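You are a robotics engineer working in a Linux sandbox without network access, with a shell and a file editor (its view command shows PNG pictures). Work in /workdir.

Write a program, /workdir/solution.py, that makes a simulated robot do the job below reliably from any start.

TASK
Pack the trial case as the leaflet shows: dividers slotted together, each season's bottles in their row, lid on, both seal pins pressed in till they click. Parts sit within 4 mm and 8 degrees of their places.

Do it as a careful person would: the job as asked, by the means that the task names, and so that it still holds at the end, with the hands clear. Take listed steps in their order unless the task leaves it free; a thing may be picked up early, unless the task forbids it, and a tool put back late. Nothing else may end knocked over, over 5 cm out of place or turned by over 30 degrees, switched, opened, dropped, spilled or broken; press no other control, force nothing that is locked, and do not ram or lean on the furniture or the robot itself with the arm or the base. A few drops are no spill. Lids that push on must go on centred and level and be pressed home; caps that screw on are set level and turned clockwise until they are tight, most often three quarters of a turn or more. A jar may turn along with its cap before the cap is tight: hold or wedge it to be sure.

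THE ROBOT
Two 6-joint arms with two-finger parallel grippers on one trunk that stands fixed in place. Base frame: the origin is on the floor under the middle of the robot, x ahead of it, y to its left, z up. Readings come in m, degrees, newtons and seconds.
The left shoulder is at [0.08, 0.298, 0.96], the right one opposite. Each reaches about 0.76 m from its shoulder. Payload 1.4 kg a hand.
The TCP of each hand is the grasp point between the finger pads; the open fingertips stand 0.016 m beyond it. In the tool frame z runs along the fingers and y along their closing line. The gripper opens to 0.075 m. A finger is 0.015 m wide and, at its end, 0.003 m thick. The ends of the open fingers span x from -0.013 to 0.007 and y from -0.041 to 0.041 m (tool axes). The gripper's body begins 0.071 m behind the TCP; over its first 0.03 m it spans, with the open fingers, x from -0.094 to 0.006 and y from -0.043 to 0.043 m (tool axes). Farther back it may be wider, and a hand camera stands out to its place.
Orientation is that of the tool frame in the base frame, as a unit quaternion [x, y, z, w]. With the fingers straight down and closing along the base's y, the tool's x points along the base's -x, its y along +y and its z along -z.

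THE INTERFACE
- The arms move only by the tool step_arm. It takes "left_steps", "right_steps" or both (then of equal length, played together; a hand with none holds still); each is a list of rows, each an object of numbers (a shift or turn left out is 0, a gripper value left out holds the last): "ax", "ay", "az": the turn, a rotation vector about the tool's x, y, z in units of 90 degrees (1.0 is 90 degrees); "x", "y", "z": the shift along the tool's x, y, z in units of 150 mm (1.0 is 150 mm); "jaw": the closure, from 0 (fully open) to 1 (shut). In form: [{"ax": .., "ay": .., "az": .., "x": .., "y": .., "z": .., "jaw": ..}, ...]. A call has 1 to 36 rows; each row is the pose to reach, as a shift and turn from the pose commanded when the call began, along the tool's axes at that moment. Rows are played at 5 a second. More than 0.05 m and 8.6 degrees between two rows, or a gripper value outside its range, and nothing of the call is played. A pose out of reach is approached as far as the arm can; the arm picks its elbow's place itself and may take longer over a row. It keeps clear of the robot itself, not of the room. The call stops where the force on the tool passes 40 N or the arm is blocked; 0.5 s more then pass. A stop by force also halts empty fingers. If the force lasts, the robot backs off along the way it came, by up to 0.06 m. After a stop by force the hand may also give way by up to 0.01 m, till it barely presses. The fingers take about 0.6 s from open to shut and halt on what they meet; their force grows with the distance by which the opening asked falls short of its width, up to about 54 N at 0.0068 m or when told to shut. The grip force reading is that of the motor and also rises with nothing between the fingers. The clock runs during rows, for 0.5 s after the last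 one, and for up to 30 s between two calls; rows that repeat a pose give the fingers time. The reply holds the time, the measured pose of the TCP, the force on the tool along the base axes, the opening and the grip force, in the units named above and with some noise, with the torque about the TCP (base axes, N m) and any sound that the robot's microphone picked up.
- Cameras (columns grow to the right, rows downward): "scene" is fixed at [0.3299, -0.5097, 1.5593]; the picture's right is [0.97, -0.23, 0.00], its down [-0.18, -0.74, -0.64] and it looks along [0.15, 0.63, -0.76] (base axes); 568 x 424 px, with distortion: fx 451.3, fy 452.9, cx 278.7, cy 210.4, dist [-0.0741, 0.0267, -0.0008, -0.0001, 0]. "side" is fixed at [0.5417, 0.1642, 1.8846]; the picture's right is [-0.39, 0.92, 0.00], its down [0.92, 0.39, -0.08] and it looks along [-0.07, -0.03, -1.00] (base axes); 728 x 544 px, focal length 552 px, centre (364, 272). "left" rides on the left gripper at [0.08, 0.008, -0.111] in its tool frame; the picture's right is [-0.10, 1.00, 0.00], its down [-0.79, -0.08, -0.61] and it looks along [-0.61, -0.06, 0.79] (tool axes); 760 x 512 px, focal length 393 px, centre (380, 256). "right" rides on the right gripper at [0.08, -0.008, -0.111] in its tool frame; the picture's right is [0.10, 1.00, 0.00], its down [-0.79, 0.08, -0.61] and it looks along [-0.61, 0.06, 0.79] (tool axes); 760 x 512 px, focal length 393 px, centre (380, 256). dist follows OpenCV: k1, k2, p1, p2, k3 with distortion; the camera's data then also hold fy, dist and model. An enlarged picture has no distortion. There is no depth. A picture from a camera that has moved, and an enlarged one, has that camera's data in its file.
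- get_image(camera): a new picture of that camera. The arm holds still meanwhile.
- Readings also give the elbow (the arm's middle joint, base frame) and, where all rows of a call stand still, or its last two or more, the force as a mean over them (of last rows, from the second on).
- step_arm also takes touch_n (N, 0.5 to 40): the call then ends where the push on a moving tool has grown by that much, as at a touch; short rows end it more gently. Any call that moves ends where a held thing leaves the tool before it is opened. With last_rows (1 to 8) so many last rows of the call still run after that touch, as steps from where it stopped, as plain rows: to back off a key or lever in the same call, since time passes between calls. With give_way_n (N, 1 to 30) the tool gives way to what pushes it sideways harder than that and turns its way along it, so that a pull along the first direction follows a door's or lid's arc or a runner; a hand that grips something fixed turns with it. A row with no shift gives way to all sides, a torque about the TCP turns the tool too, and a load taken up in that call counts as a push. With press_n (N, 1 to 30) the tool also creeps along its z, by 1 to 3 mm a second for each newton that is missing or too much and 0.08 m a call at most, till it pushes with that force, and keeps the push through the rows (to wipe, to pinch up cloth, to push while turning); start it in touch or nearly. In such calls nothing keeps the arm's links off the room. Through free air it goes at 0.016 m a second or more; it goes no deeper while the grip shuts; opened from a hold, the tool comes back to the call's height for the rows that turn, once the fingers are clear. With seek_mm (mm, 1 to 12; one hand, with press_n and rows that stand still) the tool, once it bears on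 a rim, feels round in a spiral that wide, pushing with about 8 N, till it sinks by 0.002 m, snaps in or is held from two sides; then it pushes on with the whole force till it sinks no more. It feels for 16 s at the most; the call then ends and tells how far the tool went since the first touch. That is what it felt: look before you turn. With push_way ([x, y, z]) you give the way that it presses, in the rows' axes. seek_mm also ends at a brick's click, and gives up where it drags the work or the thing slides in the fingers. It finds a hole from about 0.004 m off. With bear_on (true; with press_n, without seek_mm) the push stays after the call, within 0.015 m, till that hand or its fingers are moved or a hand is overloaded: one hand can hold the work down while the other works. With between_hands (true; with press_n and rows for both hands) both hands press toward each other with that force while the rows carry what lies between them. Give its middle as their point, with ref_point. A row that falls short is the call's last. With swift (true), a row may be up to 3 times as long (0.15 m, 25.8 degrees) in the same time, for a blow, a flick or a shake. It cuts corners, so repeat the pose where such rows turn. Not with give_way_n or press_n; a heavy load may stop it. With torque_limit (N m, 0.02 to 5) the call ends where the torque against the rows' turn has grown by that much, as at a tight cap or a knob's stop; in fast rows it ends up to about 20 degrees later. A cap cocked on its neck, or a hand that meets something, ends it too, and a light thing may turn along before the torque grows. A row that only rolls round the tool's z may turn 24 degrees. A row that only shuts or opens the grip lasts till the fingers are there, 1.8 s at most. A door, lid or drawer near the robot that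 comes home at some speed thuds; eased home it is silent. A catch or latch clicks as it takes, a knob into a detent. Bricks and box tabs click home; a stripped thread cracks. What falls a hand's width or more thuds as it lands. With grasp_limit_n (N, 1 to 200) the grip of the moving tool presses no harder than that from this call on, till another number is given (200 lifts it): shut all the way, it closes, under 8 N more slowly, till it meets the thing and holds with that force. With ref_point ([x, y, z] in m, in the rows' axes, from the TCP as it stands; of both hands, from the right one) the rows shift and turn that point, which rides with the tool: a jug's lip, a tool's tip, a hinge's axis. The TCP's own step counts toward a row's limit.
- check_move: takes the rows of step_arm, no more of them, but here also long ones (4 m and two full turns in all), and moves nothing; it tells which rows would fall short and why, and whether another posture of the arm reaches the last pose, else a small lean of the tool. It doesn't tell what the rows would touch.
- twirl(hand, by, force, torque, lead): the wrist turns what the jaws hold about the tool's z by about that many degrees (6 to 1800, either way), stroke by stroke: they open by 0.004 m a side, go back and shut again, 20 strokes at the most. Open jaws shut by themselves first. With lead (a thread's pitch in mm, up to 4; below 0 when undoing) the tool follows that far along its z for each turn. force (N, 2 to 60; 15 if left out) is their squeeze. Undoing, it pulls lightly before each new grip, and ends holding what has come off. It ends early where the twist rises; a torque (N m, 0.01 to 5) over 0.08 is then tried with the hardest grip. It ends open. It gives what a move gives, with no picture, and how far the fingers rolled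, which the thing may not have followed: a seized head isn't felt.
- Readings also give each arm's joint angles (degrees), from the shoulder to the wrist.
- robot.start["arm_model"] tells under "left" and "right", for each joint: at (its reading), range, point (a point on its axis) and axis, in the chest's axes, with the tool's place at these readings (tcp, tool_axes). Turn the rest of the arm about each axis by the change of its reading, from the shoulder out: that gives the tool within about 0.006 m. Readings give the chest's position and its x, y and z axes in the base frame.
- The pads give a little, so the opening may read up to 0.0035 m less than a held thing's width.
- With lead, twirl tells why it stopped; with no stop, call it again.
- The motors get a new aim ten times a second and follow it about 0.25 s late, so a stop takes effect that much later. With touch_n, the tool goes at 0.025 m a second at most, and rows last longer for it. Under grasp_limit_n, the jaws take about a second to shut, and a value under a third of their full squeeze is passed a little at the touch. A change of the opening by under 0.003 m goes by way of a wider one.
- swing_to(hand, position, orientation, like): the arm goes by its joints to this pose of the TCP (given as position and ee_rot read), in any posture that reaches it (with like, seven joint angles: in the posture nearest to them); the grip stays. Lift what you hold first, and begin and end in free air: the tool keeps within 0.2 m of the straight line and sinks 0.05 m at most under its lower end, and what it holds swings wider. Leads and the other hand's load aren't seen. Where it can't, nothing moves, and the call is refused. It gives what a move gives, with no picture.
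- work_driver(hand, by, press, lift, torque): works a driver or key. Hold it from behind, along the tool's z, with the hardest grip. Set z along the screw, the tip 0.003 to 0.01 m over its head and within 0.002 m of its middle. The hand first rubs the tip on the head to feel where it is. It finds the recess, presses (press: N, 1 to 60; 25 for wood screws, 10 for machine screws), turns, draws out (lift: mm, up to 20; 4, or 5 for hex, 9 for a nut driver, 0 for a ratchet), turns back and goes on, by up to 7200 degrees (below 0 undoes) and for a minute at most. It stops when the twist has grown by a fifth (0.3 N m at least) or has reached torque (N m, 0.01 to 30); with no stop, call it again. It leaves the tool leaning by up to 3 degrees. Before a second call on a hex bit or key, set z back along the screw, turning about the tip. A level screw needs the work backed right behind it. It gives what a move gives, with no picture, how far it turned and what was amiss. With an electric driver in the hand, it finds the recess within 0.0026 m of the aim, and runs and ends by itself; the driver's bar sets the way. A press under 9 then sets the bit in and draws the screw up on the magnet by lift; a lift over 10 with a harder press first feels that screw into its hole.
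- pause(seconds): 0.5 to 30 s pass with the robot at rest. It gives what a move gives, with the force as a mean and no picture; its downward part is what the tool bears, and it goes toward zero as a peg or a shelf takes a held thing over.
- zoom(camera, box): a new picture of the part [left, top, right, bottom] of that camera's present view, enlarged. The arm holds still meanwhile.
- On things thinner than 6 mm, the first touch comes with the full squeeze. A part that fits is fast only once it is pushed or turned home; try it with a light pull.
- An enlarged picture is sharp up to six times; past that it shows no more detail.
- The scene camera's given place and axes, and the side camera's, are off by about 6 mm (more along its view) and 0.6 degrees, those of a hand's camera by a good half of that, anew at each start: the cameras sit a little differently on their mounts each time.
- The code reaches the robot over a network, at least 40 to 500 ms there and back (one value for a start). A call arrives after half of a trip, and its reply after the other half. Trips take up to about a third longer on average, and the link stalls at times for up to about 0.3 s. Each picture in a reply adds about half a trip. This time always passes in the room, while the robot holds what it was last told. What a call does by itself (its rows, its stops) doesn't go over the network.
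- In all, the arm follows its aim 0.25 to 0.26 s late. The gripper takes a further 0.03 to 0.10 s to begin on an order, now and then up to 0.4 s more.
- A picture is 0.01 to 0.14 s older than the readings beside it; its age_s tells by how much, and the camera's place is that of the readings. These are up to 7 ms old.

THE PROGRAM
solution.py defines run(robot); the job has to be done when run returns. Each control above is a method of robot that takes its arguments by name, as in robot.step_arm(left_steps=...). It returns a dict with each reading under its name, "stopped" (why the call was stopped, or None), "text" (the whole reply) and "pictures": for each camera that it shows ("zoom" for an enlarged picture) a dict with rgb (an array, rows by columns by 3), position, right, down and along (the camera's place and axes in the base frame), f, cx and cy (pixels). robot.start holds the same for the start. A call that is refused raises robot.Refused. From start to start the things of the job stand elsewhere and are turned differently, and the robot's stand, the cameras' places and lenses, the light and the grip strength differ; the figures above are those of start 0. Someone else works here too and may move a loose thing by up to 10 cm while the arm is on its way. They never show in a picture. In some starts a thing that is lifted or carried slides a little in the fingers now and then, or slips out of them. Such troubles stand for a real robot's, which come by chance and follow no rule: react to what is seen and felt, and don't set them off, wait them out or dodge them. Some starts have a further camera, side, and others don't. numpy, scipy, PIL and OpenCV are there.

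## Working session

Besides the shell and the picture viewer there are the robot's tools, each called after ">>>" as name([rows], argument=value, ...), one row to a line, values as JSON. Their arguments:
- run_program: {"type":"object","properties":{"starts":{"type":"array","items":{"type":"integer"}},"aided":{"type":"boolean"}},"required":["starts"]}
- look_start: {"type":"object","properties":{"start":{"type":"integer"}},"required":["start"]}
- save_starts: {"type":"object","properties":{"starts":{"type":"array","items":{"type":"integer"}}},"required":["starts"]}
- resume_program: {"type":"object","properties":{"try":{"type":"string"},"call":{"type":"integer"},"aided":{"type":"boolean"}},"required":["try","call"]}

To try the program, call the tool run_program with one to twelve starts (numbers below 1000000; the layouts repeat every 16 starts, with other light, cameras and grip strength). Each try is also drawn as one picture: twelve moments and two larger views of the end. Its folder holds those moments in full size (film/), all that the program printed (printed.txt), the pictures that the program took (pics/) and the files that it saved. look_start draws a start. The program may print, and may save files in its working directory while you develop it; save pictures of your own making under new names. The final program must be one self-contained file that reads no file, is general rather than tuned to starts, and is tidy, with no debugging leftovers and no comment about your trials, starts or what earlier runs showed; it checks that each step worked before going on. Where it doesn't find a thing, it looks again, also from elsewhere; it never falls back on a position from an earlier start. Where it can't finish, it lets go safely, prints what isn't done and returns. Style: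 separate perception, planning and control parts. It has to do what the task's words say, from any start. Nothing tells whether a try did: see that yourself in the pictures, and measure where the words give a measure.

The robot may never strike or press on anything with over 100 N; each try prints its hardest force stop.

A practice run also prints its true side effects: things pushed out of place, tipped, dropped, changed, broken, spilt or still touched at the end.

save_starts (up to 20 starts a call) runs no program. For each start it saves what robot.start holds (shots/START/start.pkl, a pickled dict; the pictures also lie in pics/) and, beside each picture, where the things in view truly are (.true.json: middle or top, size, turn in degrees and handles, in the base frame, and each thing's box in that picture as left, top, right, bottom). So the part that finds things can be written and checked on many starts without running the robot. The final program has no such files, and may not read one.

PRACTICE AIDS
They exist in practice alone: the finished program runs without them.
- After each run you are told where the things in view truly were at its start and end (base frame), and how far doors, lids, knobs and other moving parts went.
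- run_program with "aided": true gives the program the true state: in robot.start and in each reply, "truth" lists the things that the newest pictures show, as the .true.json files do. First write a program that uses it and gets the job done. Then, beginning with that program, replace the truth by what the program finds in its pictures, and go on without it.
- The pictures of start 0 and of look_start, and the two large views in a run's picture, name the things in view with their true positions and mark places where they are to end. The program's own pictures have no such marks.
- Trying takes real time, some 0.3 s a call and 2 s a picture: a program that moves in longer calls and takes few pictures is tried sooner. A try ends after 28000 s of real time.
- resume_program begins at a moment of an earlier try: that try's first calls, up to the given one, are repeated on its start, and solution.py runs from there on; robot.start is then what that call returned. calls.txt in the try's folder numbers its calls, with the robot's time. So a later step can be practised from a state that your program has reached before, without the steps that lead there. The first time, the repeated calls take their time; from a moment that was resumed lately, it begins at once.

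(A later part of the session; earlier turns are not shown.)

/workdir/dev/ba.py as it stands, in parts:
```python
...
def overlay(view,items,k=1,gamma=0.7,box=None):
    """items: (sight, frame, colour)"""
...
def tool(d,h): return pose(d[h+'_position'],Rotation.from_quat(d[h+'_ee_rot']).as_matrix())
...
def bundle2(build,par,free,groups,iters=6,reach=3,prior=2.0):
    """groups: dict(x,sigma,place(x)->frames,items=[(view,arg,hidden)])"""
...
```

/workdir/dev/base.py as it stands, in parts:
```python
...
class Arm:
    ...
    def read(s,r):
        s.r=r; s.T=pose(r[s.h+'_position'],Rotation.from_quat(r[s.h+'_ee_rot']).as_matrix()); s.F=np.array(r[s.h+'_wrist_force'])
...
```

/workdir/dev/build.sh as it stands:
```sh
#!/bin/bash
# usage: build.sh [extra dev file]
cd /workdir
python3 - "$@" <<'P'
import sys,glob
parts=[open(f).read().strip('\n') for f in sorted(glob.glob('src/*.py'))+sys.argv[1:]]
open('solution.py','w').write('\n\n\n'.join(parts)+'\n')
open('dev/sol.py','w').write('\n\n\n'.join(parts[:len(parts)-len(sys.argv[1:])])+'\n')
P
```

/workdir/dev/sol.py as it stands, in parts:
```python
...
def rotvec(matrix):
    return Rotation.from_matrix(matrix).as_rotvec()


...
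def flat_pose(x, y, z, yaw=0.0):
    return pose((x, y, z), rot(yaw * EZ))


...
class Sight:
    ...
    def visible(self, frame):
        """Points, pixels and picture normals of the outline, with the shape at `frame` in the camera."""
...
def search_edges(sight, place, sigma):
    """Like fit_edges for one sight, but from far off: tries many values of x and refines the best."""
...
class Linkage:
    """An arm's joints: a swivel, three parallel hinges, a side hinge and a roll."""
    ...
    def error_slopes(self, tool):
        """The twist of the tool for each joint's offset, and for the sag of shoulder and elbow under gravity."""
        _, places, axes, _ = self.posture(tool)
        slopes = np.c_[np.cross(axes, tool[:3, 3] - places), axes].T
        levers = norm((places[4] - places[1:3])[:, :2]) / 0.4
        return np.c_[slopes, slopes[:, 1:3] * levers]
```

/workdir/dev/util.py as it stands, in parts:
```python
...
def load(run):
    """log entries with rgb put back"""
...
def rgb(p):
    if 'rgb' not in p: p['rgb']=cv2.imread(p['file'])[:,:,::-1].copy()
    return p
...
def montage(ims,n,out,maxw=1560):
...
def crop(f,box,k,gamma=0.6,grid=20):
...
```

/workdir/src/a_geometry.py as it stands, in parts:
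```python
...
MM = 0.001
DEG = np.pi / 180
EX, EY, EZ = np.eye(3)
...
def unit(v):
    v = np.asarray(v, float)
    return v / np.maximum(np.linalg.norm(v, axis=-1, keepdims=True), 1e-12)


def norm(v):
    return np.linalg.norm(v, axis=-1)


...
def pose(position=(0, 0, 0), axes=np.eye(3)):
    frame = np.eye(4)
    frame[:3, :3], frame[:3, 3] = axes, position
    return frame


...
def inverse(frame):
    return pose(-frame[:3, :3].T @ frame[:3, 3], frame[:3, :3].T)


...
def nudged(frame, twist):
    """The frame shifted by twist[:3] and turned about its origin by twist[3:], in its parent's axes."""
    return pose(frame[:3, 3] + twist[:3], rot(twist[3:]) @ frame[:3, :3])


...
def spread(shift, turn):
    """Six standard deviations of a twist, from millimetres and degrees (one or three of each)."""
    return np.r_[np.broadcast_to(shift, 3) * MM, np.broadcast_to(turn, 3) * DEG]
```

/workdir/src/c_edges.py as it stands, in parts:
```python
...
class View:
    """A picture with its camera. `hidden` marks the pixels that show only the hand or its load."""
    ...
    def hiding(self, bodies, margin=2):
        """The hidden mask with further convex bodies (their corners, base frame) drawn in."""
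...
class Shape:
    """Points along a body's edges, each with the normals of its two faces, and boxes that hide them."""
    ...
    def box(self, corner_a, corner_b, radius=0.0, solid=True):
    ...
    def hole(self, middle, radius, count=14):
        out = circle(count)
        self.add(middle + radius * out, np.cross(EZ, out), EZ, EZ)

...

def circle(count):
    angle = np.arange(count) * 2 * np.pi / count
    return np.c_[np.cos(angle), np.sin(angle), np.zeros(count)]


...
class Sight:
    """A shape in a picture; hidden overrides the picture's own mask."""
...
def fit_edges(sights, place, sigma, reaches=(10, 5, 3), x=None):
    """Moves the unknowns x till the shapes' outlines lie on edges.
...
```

View /workdir/tmp/a.png

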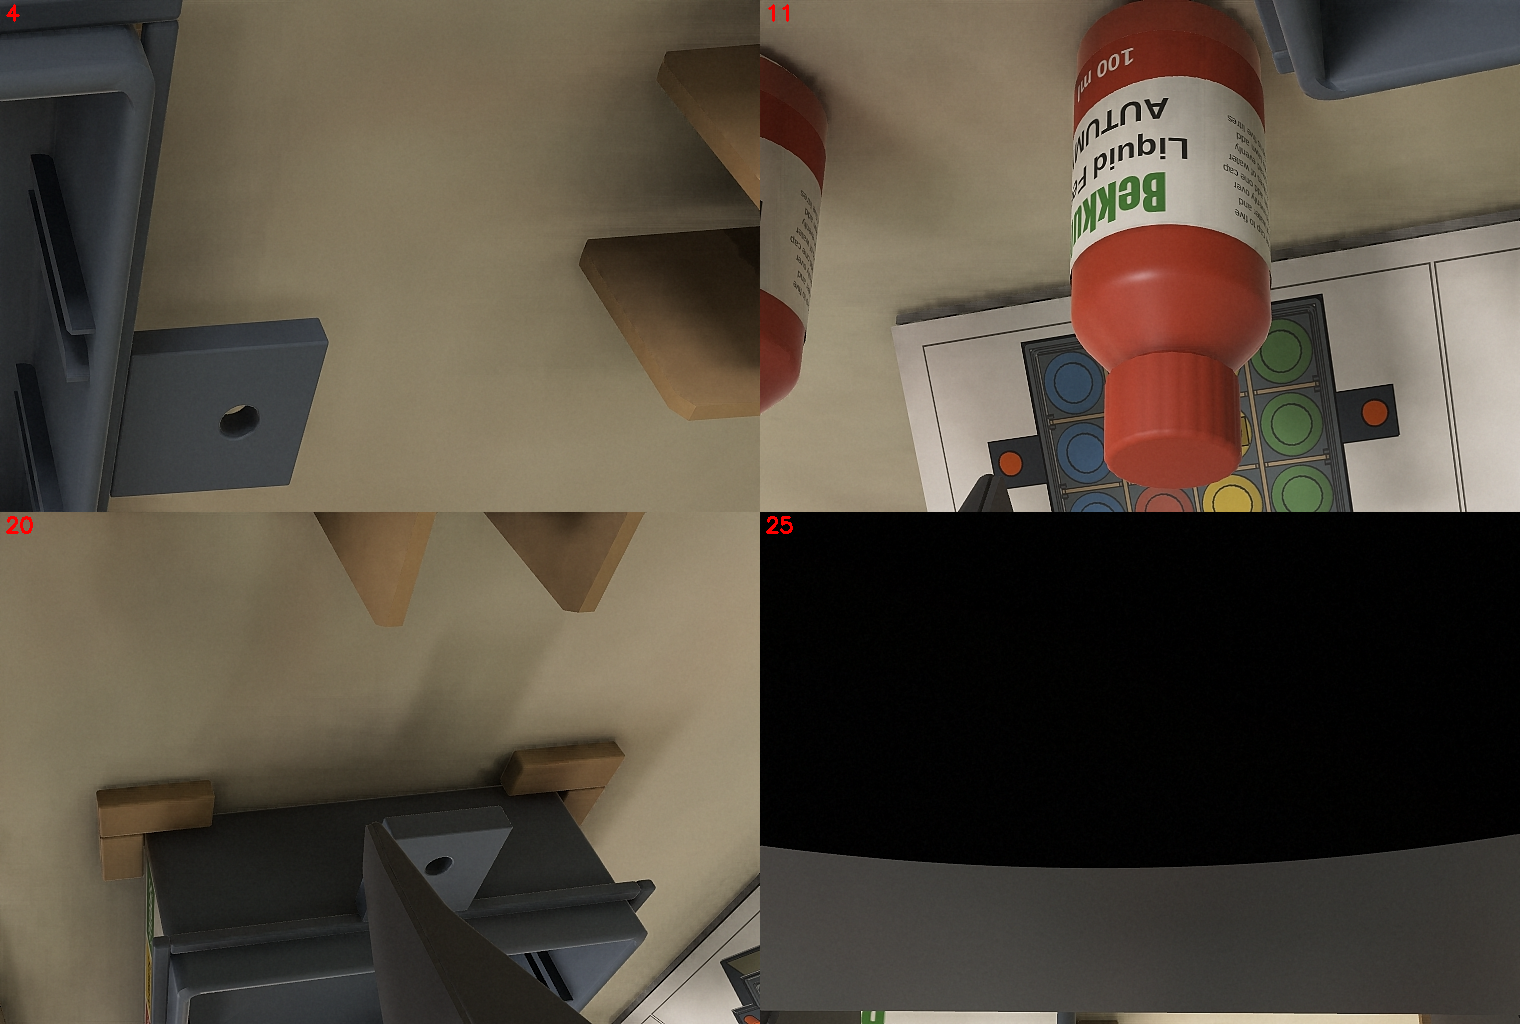

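View /workdir/tmp/b.png

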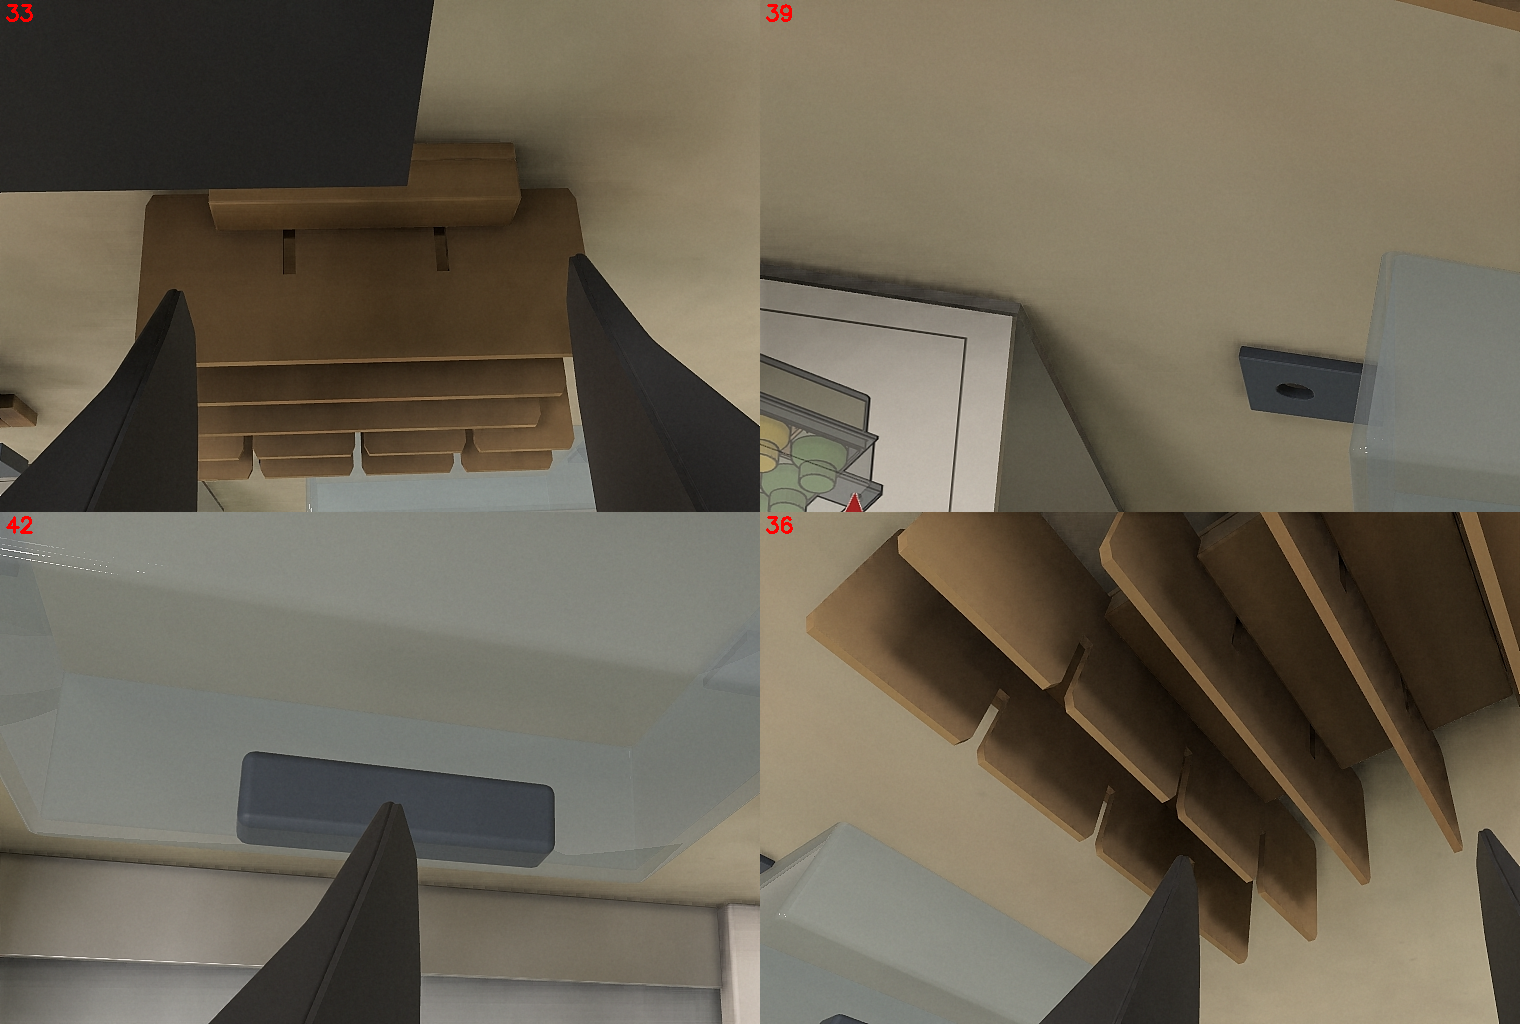

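```bash
cd /workdir; python3 - <<'E'
s=open('src/c_edges.py').read()
s=s.replace('''def circle(count):''','''class Round:
    """A body turned about its z axis; the profile lists (radius, height) from the foot up."""

    def __init__(self, profile, bands=(), step=2.5 * MM):
        self.profile = np.array(profile, float)
        self.bands = bands
        self.step = step

    def outline(self, eye):
        """The contour as seen from the eye and the near sides of the printed bands, with tangents."""
        ends = np.vstack([self.profile[0] * [0, 1], self.profile, self.profile[-1] * [0, 1]])
        faces = unit(np.diff(ends, axis=0)[:, ::-1] * [1, -1])
        toward, away = unit(eye * [1, 1, 0]), max(norm(eye[:2]), 1e-6)
        points, outward, tangents = [], [], []
        for i, (radius, height) in enumerate(list(self.profile) + list(self.bands)):
            out = circle(max(8, int(2 * np.pi * radius / self.step)))
            ring = radius * out + height * EZ
            if i < len(self.profile):
                below, above = (face[0] * out + face[1] * EZ for face in faces[i:i + 2])
                keep = np.sum(below * (eye - ring), 1) * np.sum(above * (eye - ring), 1) < 0
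            else:
                below = above = out
                keep = np.sum(out * unit(eye - ring), 1) > 0.15
            points.append(ring[keep])
            outward.append((below + above)[keep])
            tangents.append(np.cross(EZ, out)[keep])
        for low, high, face in zip(self.profile, self.profile[1:], faces[1:]):
            cosine = (low[0] - face[1] * (eye[2] - low[1]) / max(face[0], 1e-6)) / away
            count = int(norm(high - low) / self.step + 0.4)
            for sign in (-1, 1) if abs(cosine) < 1 and count else ():
                plane = np.array([cosine * toward + sign * np.sqrt(1 - cosine ** 2) * np.cross(EZ, toward), EZ])
                points.append((low + (np.arange(count)[:, None] + 0.5) / count * (high - low)) @ plane)
                outward.append(np.tile(face @ plane, (count, 1)))
                tangents.append(np.tile(unit(high - low) @ plane, (count, 1)))
        points, outward, tangents = np.vstack(points), np.vstack(outward), np.vstack(tangents)
        sight = eye - points
        tangents = tangents * np.where(np.sum(np.cross(tangents, sight) * outward, 1, keepdims=True) < 0, -1, 1)
        heights = np.linspace(self.profile[0, 1], self.profile[-1, 1], 50)
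        share = (heights - points[:, 2:]) / np.where(np.abs(sight[:, 2:]) < 1e-6, 1e-6, sight[:, 2:])
        distance = norm(points[:, None, :2] + share[..., None] * sight[:, None, :2])
        radii = np.interp(heights, self.profile[:, 1], self.profile[:, 0])
        free = ~np.any((share > 0) & (distance < radii - 0.2 * MM), axis=1)
        return points[free], tangents[free]


def circle(count):''')
open('src/c_edges.py','w').write(s)
E
cat > src/d_models.py <<'E'
# ======================================================================================
# Perception: edge models of the hand and the parts
# ======================================================================================


def mirrored(points, side):
    """Tool-frame points of the left gripper, given in millimetres; the right one is its mirror image."""
    return np.array(points, float) * [1, 1 if side == "left" else -1, 1] * MM


def finger_shape(side, width):
    """The gripper's contour as its own camera sees it, in the tool frame."""
    w = width / 2 / MM
    lines = [((6.6, -w - 24.9, -57), (6.6, -w - 24.9, -62)), ((6.6, w + 24.9, -57), (6.6, w + 24.9, -68))]
    for s in (-1, 1):
        lines += [((6, s * (w + 3.43), 12), (6, s * (w + 6.79), -7)),
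                  ((6, s * (w + 8.35), -14), (6.6, s * (w + 19.43), -42)),
                  ((6, s * (w + 0.8), 14.3), (6, s * (w + 2), 14.3))]
        if s < 0 or w > 12:
            lines.append(((-12.65, s * (w - 0.08), 6), (-45, s * (w + 1.98), -30)))
    if w > 30:
        lines += [((6.6, w - 29, -65), (6.6, w - 12, -65)), ((-0.7, -19, -71.6), (-0.7, 0, -71.6)),
                  ((2, -w - 24.9, -63.4), (-28, -w - 24.9, -63.4)), ((2, w + 24.9, -70.7), (-26, w + 24.9, -70.7))]
    if w < 4:
        lines.append(((-0.7, 30, -71.6), (-0.7, 38, -71.6)))
    shape = Shape(1.8 * MM)
    for line in lines:
        shape.line(*mirrored(line, side), EX, EX)
    return shape


def gripper_bodies(side, width):
    """Convex pieces that cover the gripper, in the tool frame."""
    w = width / 2 / MM
    tip = [(6, 0, 15), (6, 3, 15), (-6, 0, 15), (-6, 3, 15)]
    knee = [(6, 0, -12), (6, 8, -12), (-29, 0, -12), (-29, 8, -12)]
    root = [(x, y, z) for x in (6.6, -68) for y in (0, 25) for z in (-54, -71)]
    bodies = [(np.array(piece) + [0, w, 0]) * [1, s, 1] for s in (-1, 1) for piece in (tip + knee, knee + root)]
    bodies.append(corners((-10, w - 35, -72), (6.6, w + 25, -65)))
    bodies.append(corners((-94, -42, -101), (0, 42, -71)))
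    return [mirrored(body, side) for body in bodies]
E
cat >> src/a_geometry.py <<'E'


def corners(low, high):
    return np.array(list(itertools.product(*zip(low, high))), float)
E
dev/build.sh; cd dev; cat > c2.py <<'E'
from ba import *
def build(p,arg):
    S=Shape(4.137*MM); q={k:v*MM for k,v in p.items()}
    for s in(-1,1):
        for a,b,i,o,e in((EX,EY,q['xi'],q['xo'],0.089),(EY,EX,q['yi'],q['yo'],0.066)):
            S.line(s*i*a-e*b+q['zr']*EZ,s*i*a+e*b+q['zr']*EZ,EZ,-s*a,q['ri'])
            S.line(s*o*a-e*b+q['zr']*EZ,s*o*a+e*b+q['zr']*EZ,EZ,s*a,q['r'])
            S.solids.append(np.sort([s*(i+0.0008)*a-(e+0.004)*b,s*(o-0.0008)*a+(e+0.004)*b+(q['zr']-0.0012)*EZ],0))
        S.box((-q['xe'],s*q['yo'],q['ze0']),(q['xe'],s*q['ye'],q['ze']),q['re'])
        S.hole(np.array([0,s*q['yh'],q['ze']]),q['rh'])
        S.box((s*q['xo'],-q['yl2'],q['zl0']),(s*q['xl'],q['yl2'],q['zl']),q['re'])
        S.box((-q['xo'],s*q['yo'],q['zl0']),(q['xo'],s*q['yl'],q['zl']),q['re'])
        for t in(-1,1):
            S.line((s*q['xo'],t*q['yo'],0.010),(s*q['xo'],t*q['yo'],0.044),s*EX,t*EY,q['rc'])
            for g,f in((q['g0'],-t),(q['g1'],t)):
                for x in(-q['pitch']/2,q['pitch']/2): S.line((x+t*g,s*q['yrib'],0.01),(x+t*g,s*q['yrib'],0.052),-s*EY,f*EX)
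                for y in(-q['pitch'],0,q['pitch']): S.line((s*q['xrib'],y+t*g,0.01),(s*q['xrib'],y+t*g,0.052),-s*EX,f*EY)
    S.line((-q['xo'],-0.06,q['zb0']),(-q['xo'],0.06,q['zb0']),-EX,-EX)
    return S
par=dict(xi=67.4,yi=90.7,xo=71.1,yo=94.5,zr=62.5,r=1.8,ri=1.8,rc=3,re=0.7,xe=16.1,ye=135.2,ze0=42.7,ze=50,yh=122.3,rh=3.35,pitch=46,g0=1.8,g1=4.3,yrib=86.6,xrib=63.5,xl=76,yl=99.5,yl2=99.5,zl0=45,zl=50,zb0=6)
MX={2:[7.45,-1.92,-2.63,0,.2,.14],1:[1.61,3.19,-1.59,-.51,.09,.13],0:[-.08,.13,-1.86,.28,-.06,-.56]}
def views(run,s):
    log=load(run); out={}
    M=nudged(inverse(tool(log[0][2],'left'))@View(rgb(log[0][2]['pictures']['left'])).pose,np.array(MX[s])*spread(1,1))
    for i,(n,k,d) in enumerate(log):
        if 'left_position' in d: last=d; j=i
        if i and d['pictures']:
            v=View(rgb(list(d['pictures'].values())[0])); v.pose=M; v.hidden=v.hiding(gripper_bodies('left',last['left_width'])); v.T=tool(last,'left'); v.M=M; v.pose=v.T@M; v.i=i
            out.setdefault(j+1,[]).append(v)
    return log,out
if __name__=='__main__':
    G=[]; KS={}
    for s,run,use in [(2,'005',range(37)),(2,'006',range(24)),(1,'005',range(37)),(0,'005',range(37))]:
        log,V=views(f'../runs/{run}_start{s}',s); L=min(t['centre'] for t in log[0][2]['truth'] if t['name']=='long divider')
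        C=pose([L[0]+0.017,L[1]-0.25,0.74]); KS[s]=Linkage(log[0][2],'left')
        for i,vs in V.items():
            if i not in use or (run=='006' and i in(10,13)): continue
            place=lambda x,vs=vs,C=C:[inverse(nudged(v.T,x)@v.M)@C for v in vs]
            G.append(dict(x=None,sigma=spread(20,10),place=place,items=[(v,0,None) for v in vs],name=f'{run}_{s}_{i}',T=vs[0].T,s=s))
    def slopes(o):
        T=o['T']; R=T[:3,:3]; Z=np.zeros((3,3))
        return np.c_[KS[o['s']].error_slopes(T)*np.array([1,1,1,3,2,4,.5,.5])*DEG,np.eye(6)[:,:3]*3*MM,np.block([[R,Z],[Z,R]])*spread(1,0.3)]
    def model(s,noise=spread(.4,.12)):
        gs=[o for o in G if o['s']==s and o['x'] is not None]; w=np.ones(len(gs))
        for it in range(10):
            A=np.vstack([k*slopes(o)/noise[:,None] for o,k in zip(gs,w)]); b=np.hstack([k*o['x']/noise for o,k in zip(gs,w)])
            c=np.linalg.solve(A.T@A+np.eye(A.shape[1]),A.T@b)
            w=np.array([1/np.sqrt(1+np.mean(((o['x']-slopes(o)@c)/noise)**2)) for o in gs])
        return c
    seed={2:[-0.15,-2.9,-1.58,-.34,-2.41,1.63],1:[-.8,-1,-6.68,.03,2.31,2.18],0:[-.43,-.33,-2.97,1.37,-1.4,-3.11]}
    for s in seed:
        [o for o in G if o['s']==s][0]['x']=seed[s]*spread(1,1)
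        for k in range(3):
            c=model(s)
            for o in G:
                if o['s']==s:
                    x0=slopes(o)@c; o['x']=x0+fit_edges([Sight(o['items'][0][0],build(par,0))],lambda x:o['place'](x0+x),spread(2,.5),reaches=(8,4,3) if k<2 else (4,3)).x
    free=[k for k in par if k not in('ze','pitch')]
    bundle2(build,par,free,G,iters=10,reach=4,prior=2)
    for s in seed:
        c=model(s); print(s,(c*np.r_[1,1,1,3,2,4,.5,.5,3,3,3,1,1,1,.3,.3,.3]).round(2))
        E=np.array([(o['x']-slopes(o)@c)/spread(1,1) for o in G if o['s']==s]); print('  rms',np.sqrt((E**2).mean(0)).round(2),'max',abs(E).max(0).round(2),np.round([o['sup'] for o in G if o['s']==s],2))
        pickle.dump(c,open(f'kin{s}.pkl','wb'))
    montage([overlay(v,[(Sight(v,build(par,a)),o['place'](o['x'])[0])]) for o,j in [(G[17],1),(G[18],0)] for v,a,_ in o['items'][j:j+1]],2,'../tmp/a.png')
E
time python3 c2.py
```

```text
support 0.18 xi=67.23(0.15) yi=90.47(0.22) xo=71.38(0.09) yo=94.77(0.12) zr=62.88(0.35) r=2.37(0.61) ri=3.98(0.89) rc=4.58(0.85) re=0.35(0.36) xe=15.85(0.13) ye=136.04(0.18) ze0=43.10(0.37) yh=123.68(0.18) rh=3.95(0.10) g0=1.69(0.02) g1=4.63(0.02) yrib=86.82(0.08) xrib=63.95(0.06) xl=76.56(0.10) yl=99.86(0.15) yl2=98.93(0.27) zl0=44.26(0.34) zl=50.08(0.17) zb0=5.25(0.31)
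2 [-0.34 -0.33  1.12 -2.12 -0.03 -1.46 -0.43  0.11 -3.76  1.36 -0.95 -0.4  -0.87 -0.01  0.11  0.42  0.05]
  rms [5.44 3.68 2.7  1.12 2.33 0.84] max [15.14 10.71  6.97  2.82  8.1   2.81] [0.16 0.12 0.19 0.2  0.27 0.15 0.12 0.1  0.16 0.23 0.16 0.13 0.15 0.15 0.16 0.16 0.27 0.1  0.15 0.07 0.25 0.42]
1 [-0.53  1.5  -0.22  1.01 -0.44 -2.28  0.3  -0.08 -0.51  1.07  0.52 -1.24 -1.38  0.42 -0.06  0.83  0.08]
  rms [2.12 2.34 2.54 0.8  1.44 0.69] max [5.71 6.3  7.17 2.61 3.   1.77] [0.19 0.19 0.22 0.21 0.3  0.14 0.2  0.14 0.15 0.2  0.2  0.21 0.25 0.32 0.25 0.25 0.33]
0 [-0.69 -0.01  0.8  -1.58 -0.76  3.06 -0.28  0.12 -2.23  2.58 -1.91  1.7  -2.06 -0.11 -0.08  0.21  0.16]
  rms [3.64 1.9  2.37 0.63 1.93 0.55] max [8.81 4.25 7.25 1.47 4.31 1.06] [0.14 0.14 0.17 0.21 0.12 0.12 0.17 0.11 0.18 0.19 0.22 0.12 0.15 0.12 0.18 0.14 0.28]
real	0m50.597s
user	0m50.092s
sys	0m0.516s
```

View /workdir/tmp/a.png

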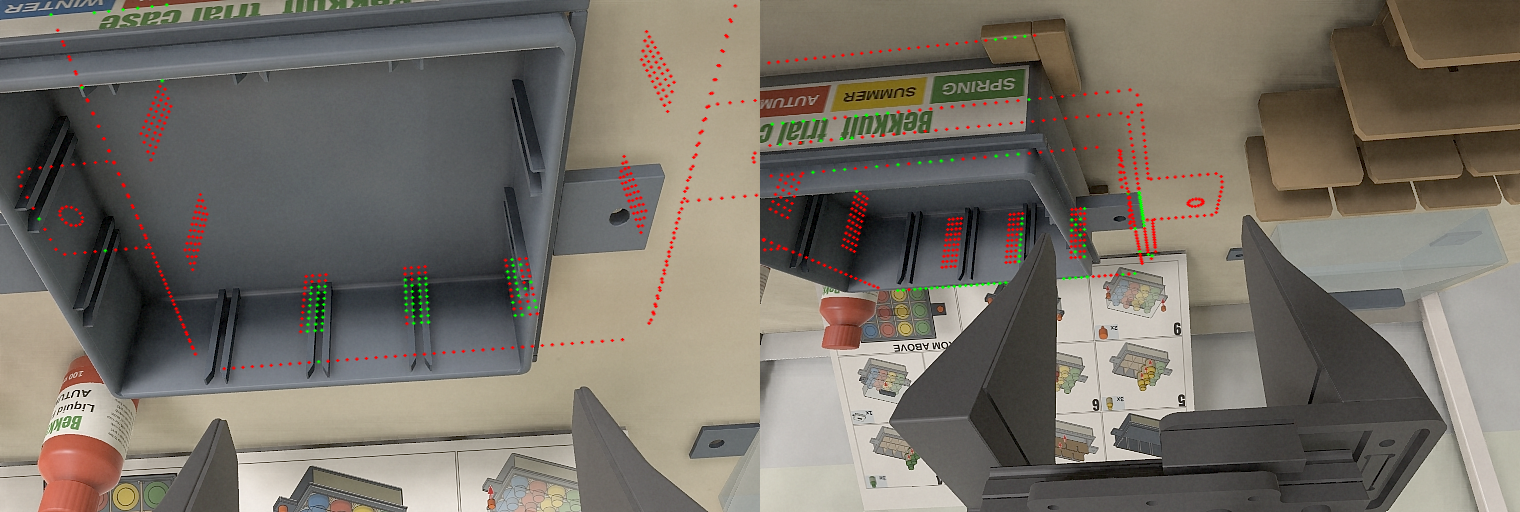

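```bash
cd /workdir/dev; sed -i 's/L\[0\]+0.017,L\[1\]-0.25/L[0]+0.037,L[1]-0.29/' c2.py; time python3 c2.py
```

```text
support 0.882 xi=67.40(0.05) yi=90.43(0.05) xo=71.57(0.03) yo=94.65(0.03) zr=62.04(0.09) r=1.93(0.17) ri=0.65(0.22) rc=5.16(0.19) re=-0.03(0.03) xe=15.90(0.02) ye=134.83(0.04) ze0=42.62(0.05) yh=122.06(0.04) rh=3.37(0.02) g0=1.88(0.01) g1=5.06(0.01) yrib=86.48(0.02) xrib=63.52(0.02) xl=75.85(0.03) yl=99.11(0.03) yl2=99.14(0.05) zl0=45.86(0.06) zl=50.47(0.04) zb0=6.19(0.11)
2 [-0.21 -1.12  0.36 -2.2  -0.63 -1.58  0.66  0.23 -7.08 -0.21 -3.45 -0.13  0.05  0.11 -0.12 -0.06 -0.01]
  rms [0.3  0.57 0.27 0.1  0.13 0.08] max [0.62 1.31 0.7  0.2  0.29 0.15] [0.9  0.91 0.89 0.89 0.92 0.91 0.89 0.88 0.83 0.87 0.86 0.95 0.94 0.92 0.89 0.89 0.9  0.87 0.79 0.87 0.85 0.9 ]
1 [ 0.1   0.26  0.23  1.95 -0.4  -2.14 -0.27  0.33 10.2  -0.67 -3.81 -0.1   0.12  0.41 -0.11  0.03 -0.02]
  rms [0.36 0.55 0.34 0.13 0.2  0.11] max [1.17 0.85 0.8  0.38 0.57 0.21] [0.9  0.87 0.88 0.86 0.9  0.9  0.93 0.87 0.83 0.81 0.88 0.92 0.91 0.92 0.89 0.89 0.91]
0 [-0.51 -0.5   0.39 -1.68 -0.75  3.06  0.38  0.09 -4.72 -0.86 -2.51  0.22  0.12  0.33 -0.14  0.03  0.01]
  rms [0.31 0.53 0.31 0.1  0.17 0.12] max [0.67 0.92 0.86 0.31 0.38 0.22] [0.86 0.89 0.88 0.8  0.9  0.89 0.9  0.79 0.88 0.84 0.88 0.91 0.91 0.9  0.89 0.89 0.86]
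real	0m56.664s
user	0m55.802s
sys	0m0.567s
```

View /workdir/tmp/a.png

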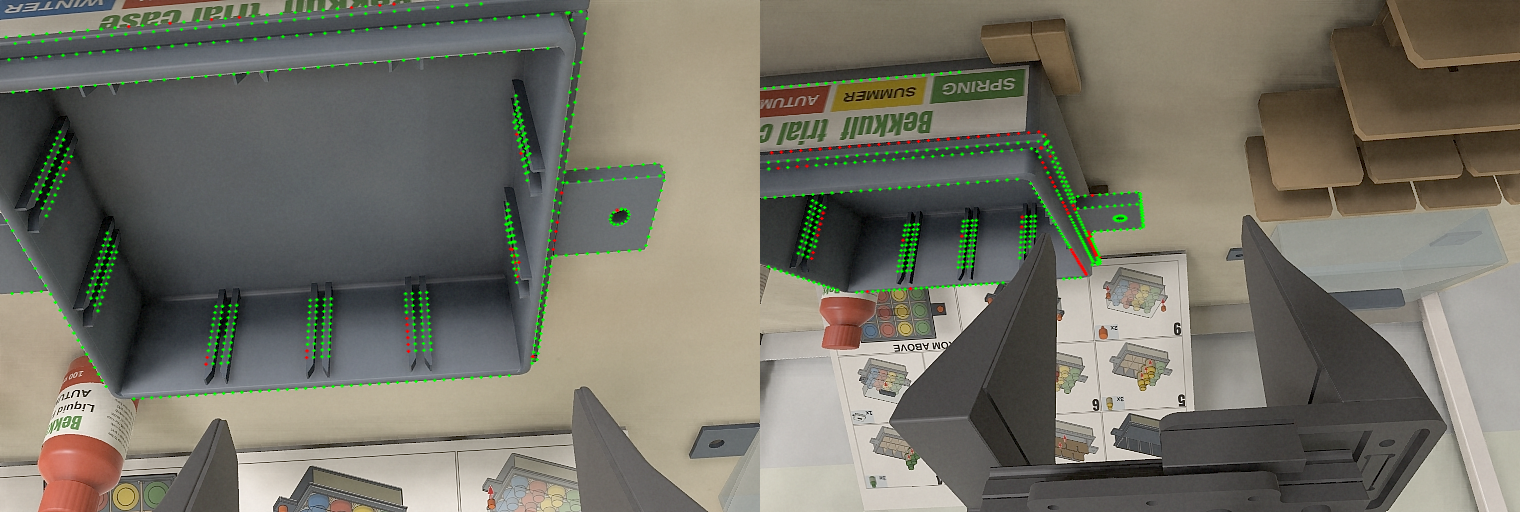

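```bash
cd /workdir/dev; cat > o1.py <<'E'
from c2 import *
import sys
c=pickle.load(open('kin2.pkl','rb'))
log,V6=views('../runs/006_start2',2); _,V5=views('../runs/005_start2',2); K=Linkage(log[0][2],'left')
def true(T):
    R=T[:3,:3]; Z=np.zeros((3,3))
    return nudged(T,np.c_[K.error_slopes(T)*np.array([1,1,1,3,2,4,.5,.5])*DEG,np.eye(6)[:,:3]*3*MM,np.block([[R,Z],[Z,R]])*spread(1,0.3)]@c)
A={}
for n,V in((600,V6),(500,V5)):
    for vs in V.values():
        for v in vs: v.T=true(v.T); v.pose=v.T@v.M; A[n+v.i]=v
def cam(i): v=A[i]; return dict(position=v.pose[:3,3],right=v.pose[:3,0],down=v.pose[:3,1],along=v.pose[:3,2],f=v.f,cx=v.centre[0]+.5,cy=v.centre[1]+.5)
def group(P,ids,sig,arg=0):
    vs=[A[i] for i in ids]
    return dict(x=np.zeros(6+6*len(vs)),sigma=np.r_[sig,np.tile(spread(.5,.15),len(vs))],P=P,items=[(v,arg,None) for v in vs],
      place=lambda x:[inverse(nudged(v.T,x[6+6*j:12+6*j])@v.M)@nudged(P,x[:6]) for j,v in enumerate(vs)])
def show(G,build,par,pad=25,size=380):
    ims=[]
    for o in G:
        print('pose',nudged(o['P'],o['x'][:6])[:3,3],rotvec(nudged(o['P'],o['x'][:6])[:3,:3])/DEG)
        for (v,a,_),T in zip(o['items'],o['place'](o['x'])):
            s=Sight(v,build(par,a)); px=s.visible(T)[1]
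            if len(px)<5: continue
            lo,hi=px.min(0)-pad,px.max(0)+pad
            ims.append(overlay(v,[(s,T)],k=size/max(hi-lo),box=(*lo,*hi)))
    return ims
if __name__=='__main__':
    print('pin1',tri((cam(521),205,82),(cam(515),765,48)),'pin2',tri((cam(521),167,226),(cam(515),609,201)))
    print('lid hole',onz(cam(639),535,391,0.741),onz(cam(507),585,274,0.741))
    print('lid corners',onz(cam(639),623,252,0.737),tri((cam(639),592,452),(cam(636),12,408)))
    montage([crop(A[i].rgb[:,:,::-1],(0,0,760,512),0.68,grid=100) for i in (628,622,641,644,645,552)],3,'../tmp/a.png')
E
python3 o1.py
```

```text
pin1 [0.2507 0.1865 0.6118] pin2 [0.3522 0.1935 0.8325]
lid hole [0.699  0.3908 0.741 ] [0.6933 0.3854 0.741 ]
lid corners [0.6271 0.4131 0.737 ] [0.6391 0.4127 0.7859]
```

View /workdir/tmp/a.png

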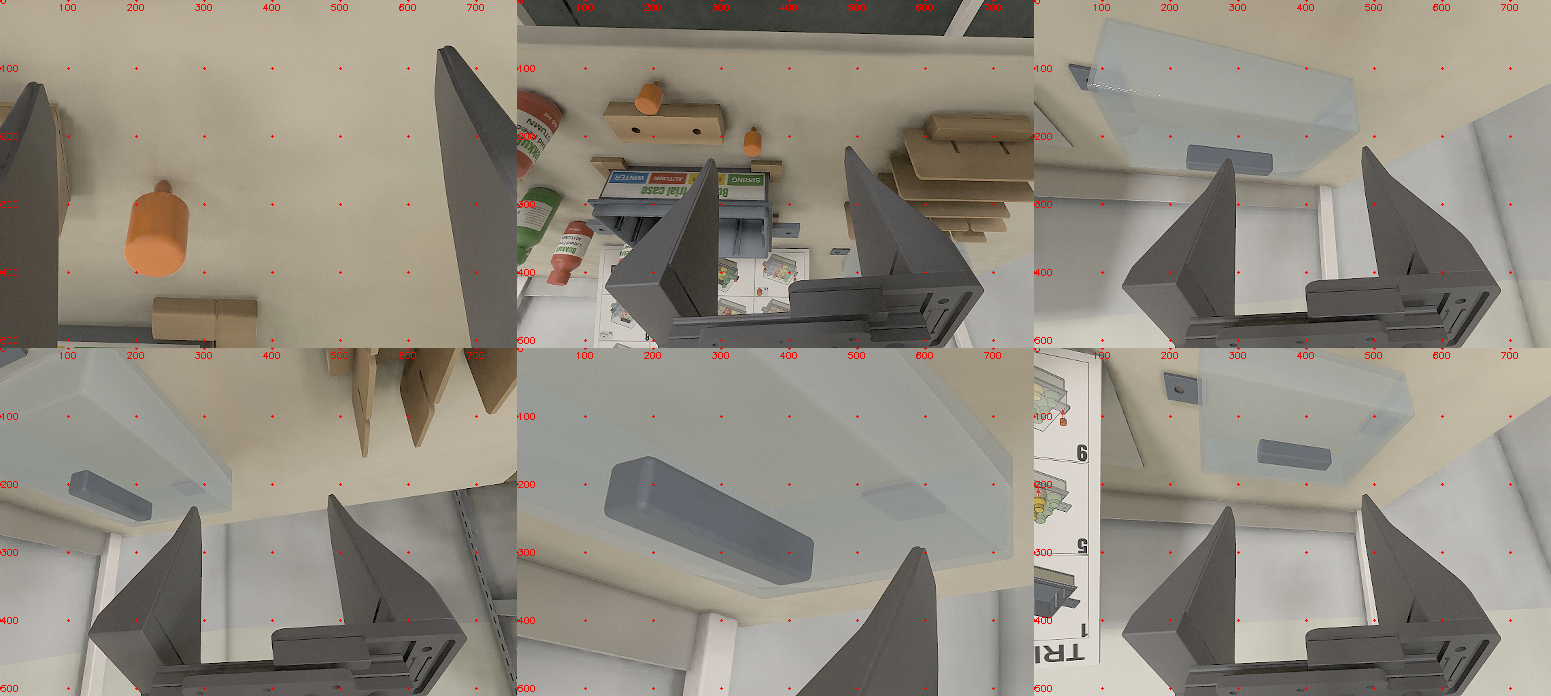

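```bash
cd /workdir/dev; cat > o2.py <<'E'
from o1 import *
ims=[]
def init(o,build,par,j,sig):
    v,a,_=o['items'][j]; n=len(o['x'])
    f=search_edges(Sight(v,build(par,a)),lambda x:[o['place'](np.r_[x,np.zeros(n-6)])[j]] if 0 else [inverse(v.pose)@nudged(o['P'],x)],sig); o['P']=nudged(o['P'],f.x)
# dividers
def dv(p,arg):
    S=Shape(3.137*MM)
    for x,l in((-108,p['ls']),(-72,p['ls']),(-36,p['ls']),(0,p['ll']),(36,p['ll'])):
        S.box(np.array([x-p['t'],-l,p['z0']])*MM,np.array([x+p['t'],l,62])*MM)
    S.solids.append(np.array([[-122,-45,0],[50,45,22]])*MM)
    return S
par=dict(ls=67,ll=90,t=1.5,z0=6)
G=[group(pose([.443,.44,.743]),[536,538,540,542,544,546,548,550,635,636],spread(5,.5))]
bundle2(dv,par,list(par),G,iters=10,reach=6); show(G,dv,par)
def bt(p,arg):
    return Round(np.array([(p['r0'],0),(p['r'],p['z1']),(p['r'],p['z2']),(p['r3'],74),(p['rc'],p['z4']),(p['rc'],96),(p['r5'],p['z5'])])*MM,np.array([(p['r'],p['b0']),(p['r'],p['b1']),(p['rc'],p['b2'])])*MM,step=1.137*MM)
par=dict(r0=17,r=20,z1=5,z2=69,r3=18,rc=12.5,z4=81,r5=11,z5=98,b0=26,b1=60,b2=82)
G=[group(pose([.603,.017,.743]),[610,611,613,614,507,509,505],spread(5,.1)),group(pose([.588,-.08,.743]),[610,613,507,509,505],spread(5,.1))]
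bundle2(bt,par,list(par),G,iters=12,reach=12); ims+=show(G,bt,par)[1:4:2]
def pn(p,arg):
    return Round(np.array([(p['r0'],p['z0']),(p['r'],3),(p['r'],p['z1']),(p['R']-1.5,p['z1']+0.01),(p['R'],p['z1']+2),(p['R'],p['z2']-2),(p['R1'],p['z2'])])*MM,step=0.737*MM)
par=dict(r0=1.5,z0=0,r=3,z1=14,R=8.5,R1=7,z2=34)
X=tri((cam(628),228,350),(cam(622),347,212)); print(X)
G=[group(pose([*X[:2],.743]),[628,627,622,630,536,521,515],spread(3,.1))]
bundle2(pn,par,list(par),G,iters=12,reach=14); ims+=show(G,pn,par,10)[:3:2]
def ld(p,arg):
    S=Shape(3.137*MM); q={k:v*MM for k,v in p.items()}
    S.box((-q['x'],-q['y'],0),(q['x'],q['y'],q['z']),q['r'])
    S.box((-q['hx'],-q['hy'],q['z']),(q['hx'],q['hy'],q['hz']),q['hr'])
    for s in(-1,1):
        S.box((-q['ex'],s*q['y'],0),(q['ex'],s*q['ey'],q['ez'])); S.hole(np.array([0,s*q['yh'],q['ez']]),q['rh'])
    return S
par=dict(x=76,y=99.2,z=57,r=2,hx=8,hy=40,hz=77,hr=2.5,ex=16,ey=135,ez=4,yh=122,rh=4.5)
H=tri((cam(642),395,295),(cam(645),280,255),(cam(552),382,157)); hole=tri((cam(639),535,391),(cam(552),212,61)); print(H,hole)
d=H-hole
G=[group(flat_pose(*H[:2],.743,np.arctan2(d[1],d[0])-np.pi/2),[552,641,644,638,647,639,642,645],spread(5,[.3,.3,5]))]
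bundle2(ld,par,list(par),G,iters=12,reach=12);bundle2(ld,par,list(par),G,iters=6,reach=4); ims+=show(G,ld,par)[:4]
montage(ims,4,'../tmp/a.png')
E
time python3 o2.py
```

```text
support 0.683 ls=68.30(0.06) ll=91.12(0.06) t=0.05(0.01) z0=1.03(0.16)
pose [0.443  0.44   0.7385] [ 0.1897  0.426  -0.0164]
support 0.579 r0=16.51(0.19) r=19.85(0.06) z1=9.38(0.29) z2=66.93(0.30) r3=15.45(0.13) rc=13.04(0.05) z4=83.24(0.38) r5=12.38(0.12) z5=98.19(0.26) b0=28.16(0.20) b1=57.66(0.21) b2=79.79(0.27)
pose [0.6029 0.0173 0.7407] [ 0.0761 -0.0477 -0.    ]
pose [ 0.5896 -0.0817  0.7351] [0.0766 0.0246 0.    ]
[0.3538 0.2279 0.7467]
support 0.306 r0=1.50(2.00) z0=0.00(2.00) r=8.37(0.08) z1=6.95(0.58) R=7.67(0.05) R1=6.79(0.22) z2=35.87(0.59)
pose [0.3517 0.2297 0.7468] [-0.0845 -0.014  -0.    ]
[0.7078 0.5095 0.7973] [0.7036 0.3884 0.7388]
support 0.54 x=80.98(0.36) y=99.33(0.30) z=58.03(0.38) r=6.96(0.58) hx=1.54(0.74) hy=41.23(0.28) hz=81.40(0.35) hr=7.99(1.11) ex=16.36(0.18) ey=135.73(0.39) ez=3.20(0.23) yh=126.20(0.39) rh=1.68(0.15)
support 0.565 x=79.67(0.35) y=99.13(0.29) z=57.91(0.34) r=4.91(0.48) hx=2.34(0.88) hy=41.35(0.28) hz=82.02(0.34) hr=10.01(1.24) ex=16.38(0.18) ey=135.85(0.39) ez=3.48(0.21) yh=126.21(0.40) rh=1.88(0.16)
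pose [0.7063 0.5113 0.737 ] [ 0.3642 -0.0664  0.4557]
real	0m16.515s
user	0m24.977s
sys	0m0.385s
```

View /workdir/tmp/a.png

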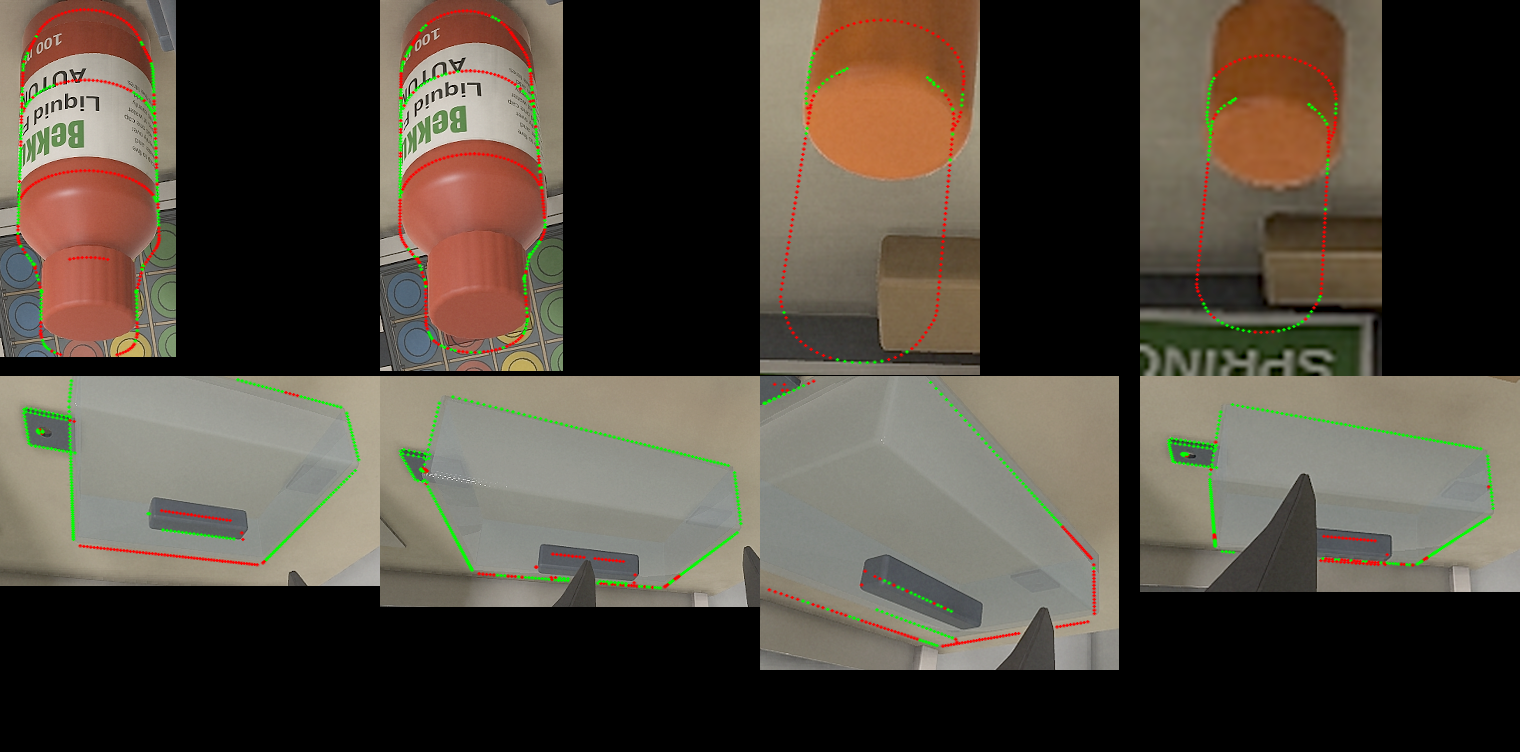

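```bash
cd /workdir/dev; python3 - <<'E'
s=open('o2.py').read()
s=s.replace('.743','.736').replace("bundle2(dv,par,list(par),G,iters=10,reach=6)","bundle2(dv,par,['z0'],G,iters=10,reach=5);bundle2(dv,par,list(par),G,iters=5,reach=2)")
s=s.replace("X=tri((cam(628),228,350),(cam(622),347,212))","X=onz(cam(628),240,268,0.737)")
s=s.replace("b0=26,b1=60,b2=82","b0=25,b1=57,b2=80").replace("rc=12.5,z4=81","rc=13,z4=80").replace("z2=69,r3=18","z2=68,r3=17.5")
s=s.replace("bundle2(ld,par,list(par),G,iters=12,reach=12)","bundle2(ld,par,['x','y','z','hz'],G,iters=12,reach=8)")
s=s.replace("bundle2(bt,par,list(par),G,iters=12,reach=12)","bundle2(bt,par,['b1'],G,iters=8,reach=10);bundle2(bt,par,[k for k in par if k!='z5'],G,iters=10,reach=6)")
s=s.replace("bundle2(pn,par,list(par),G,iters=12,reach=14)","bundle2(pn,par,['z1','z2','R'],G,iters=12,reach=14);bundle2(pn,par,list(par),G,iters=8,reach=4)")
s=s.replace("G=[group(flat_pose(*H[:2],","G=[group(flat_pose(0.703,0.511,")
open('o2.py','w').write(s)
E
python3 o2.py
```

```text
support 0.891 z0=5.84(0.11)
support 0.907 ls=66.73(0.05) ll=89.74(0.05) t=1.56(0.01) z0=6.11(0.12)
pose [0.4429 0.4401 0.7368] [ 0.2476  0.2214 -0.035 ]
support 0.62 b1=57.69(0.05)
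support 0.75 r0=14.73(0.42) r=19.75(0.06) z1=4.74(0.27) z2=68.08(0.13) r3=15.45(0.09) rc=12.94(0.04) z4=76.44(0.36) r5=12.50(0.09) b0=25.13(0.21) b1=58.47(0.13) b2=81.66(0.09)
pose [0.601  0.0189 0.7374] [ 0.07   -0.0586 -0.    ]
pose [ 0.5864 -0.0797  0.7366] [0.0112 0.0211 0.    ]
[0.34   0.2294 0.737 ]
support 0.994 z1=10.92(0.14) z2=31.27(0.16) R=8.39(0.03)
support 0.997 r0=1.26(0.44) z0=0.15(0.68) r=2.71(0.09) z1=11.43(0.32) R=8.37(0.03) R1=6.76(0.13) z2=31.96(0.34)
pose [0.3409 0.2293 0.7358] [-0.0109  0.0086 -0.    ]
[0.7078 0.5095 0.7973] [0.7036 0.3884 0.7388]
support 0.905 x=75.28(0.12) y=98.70(0.08) z=55.57(0.12) hz=75.86(0.12)
support 0.935 x=75.41(0.24) y=98.75(0.26) z=55.44(0.23) r=0.96(0.33) hx=9.17(0.19) hy=40.20(0.14) hz=75.73(0.23) hr=3.65(0.42) ex=16.00(0.13) ey=135.42(0.34) ez=3.65(0.12) yh=122.50(0.33) rh=4.69(0.10)
pose [0.7023 0.5113 0.7354] [0.2613 0.0313 0.6638]
```

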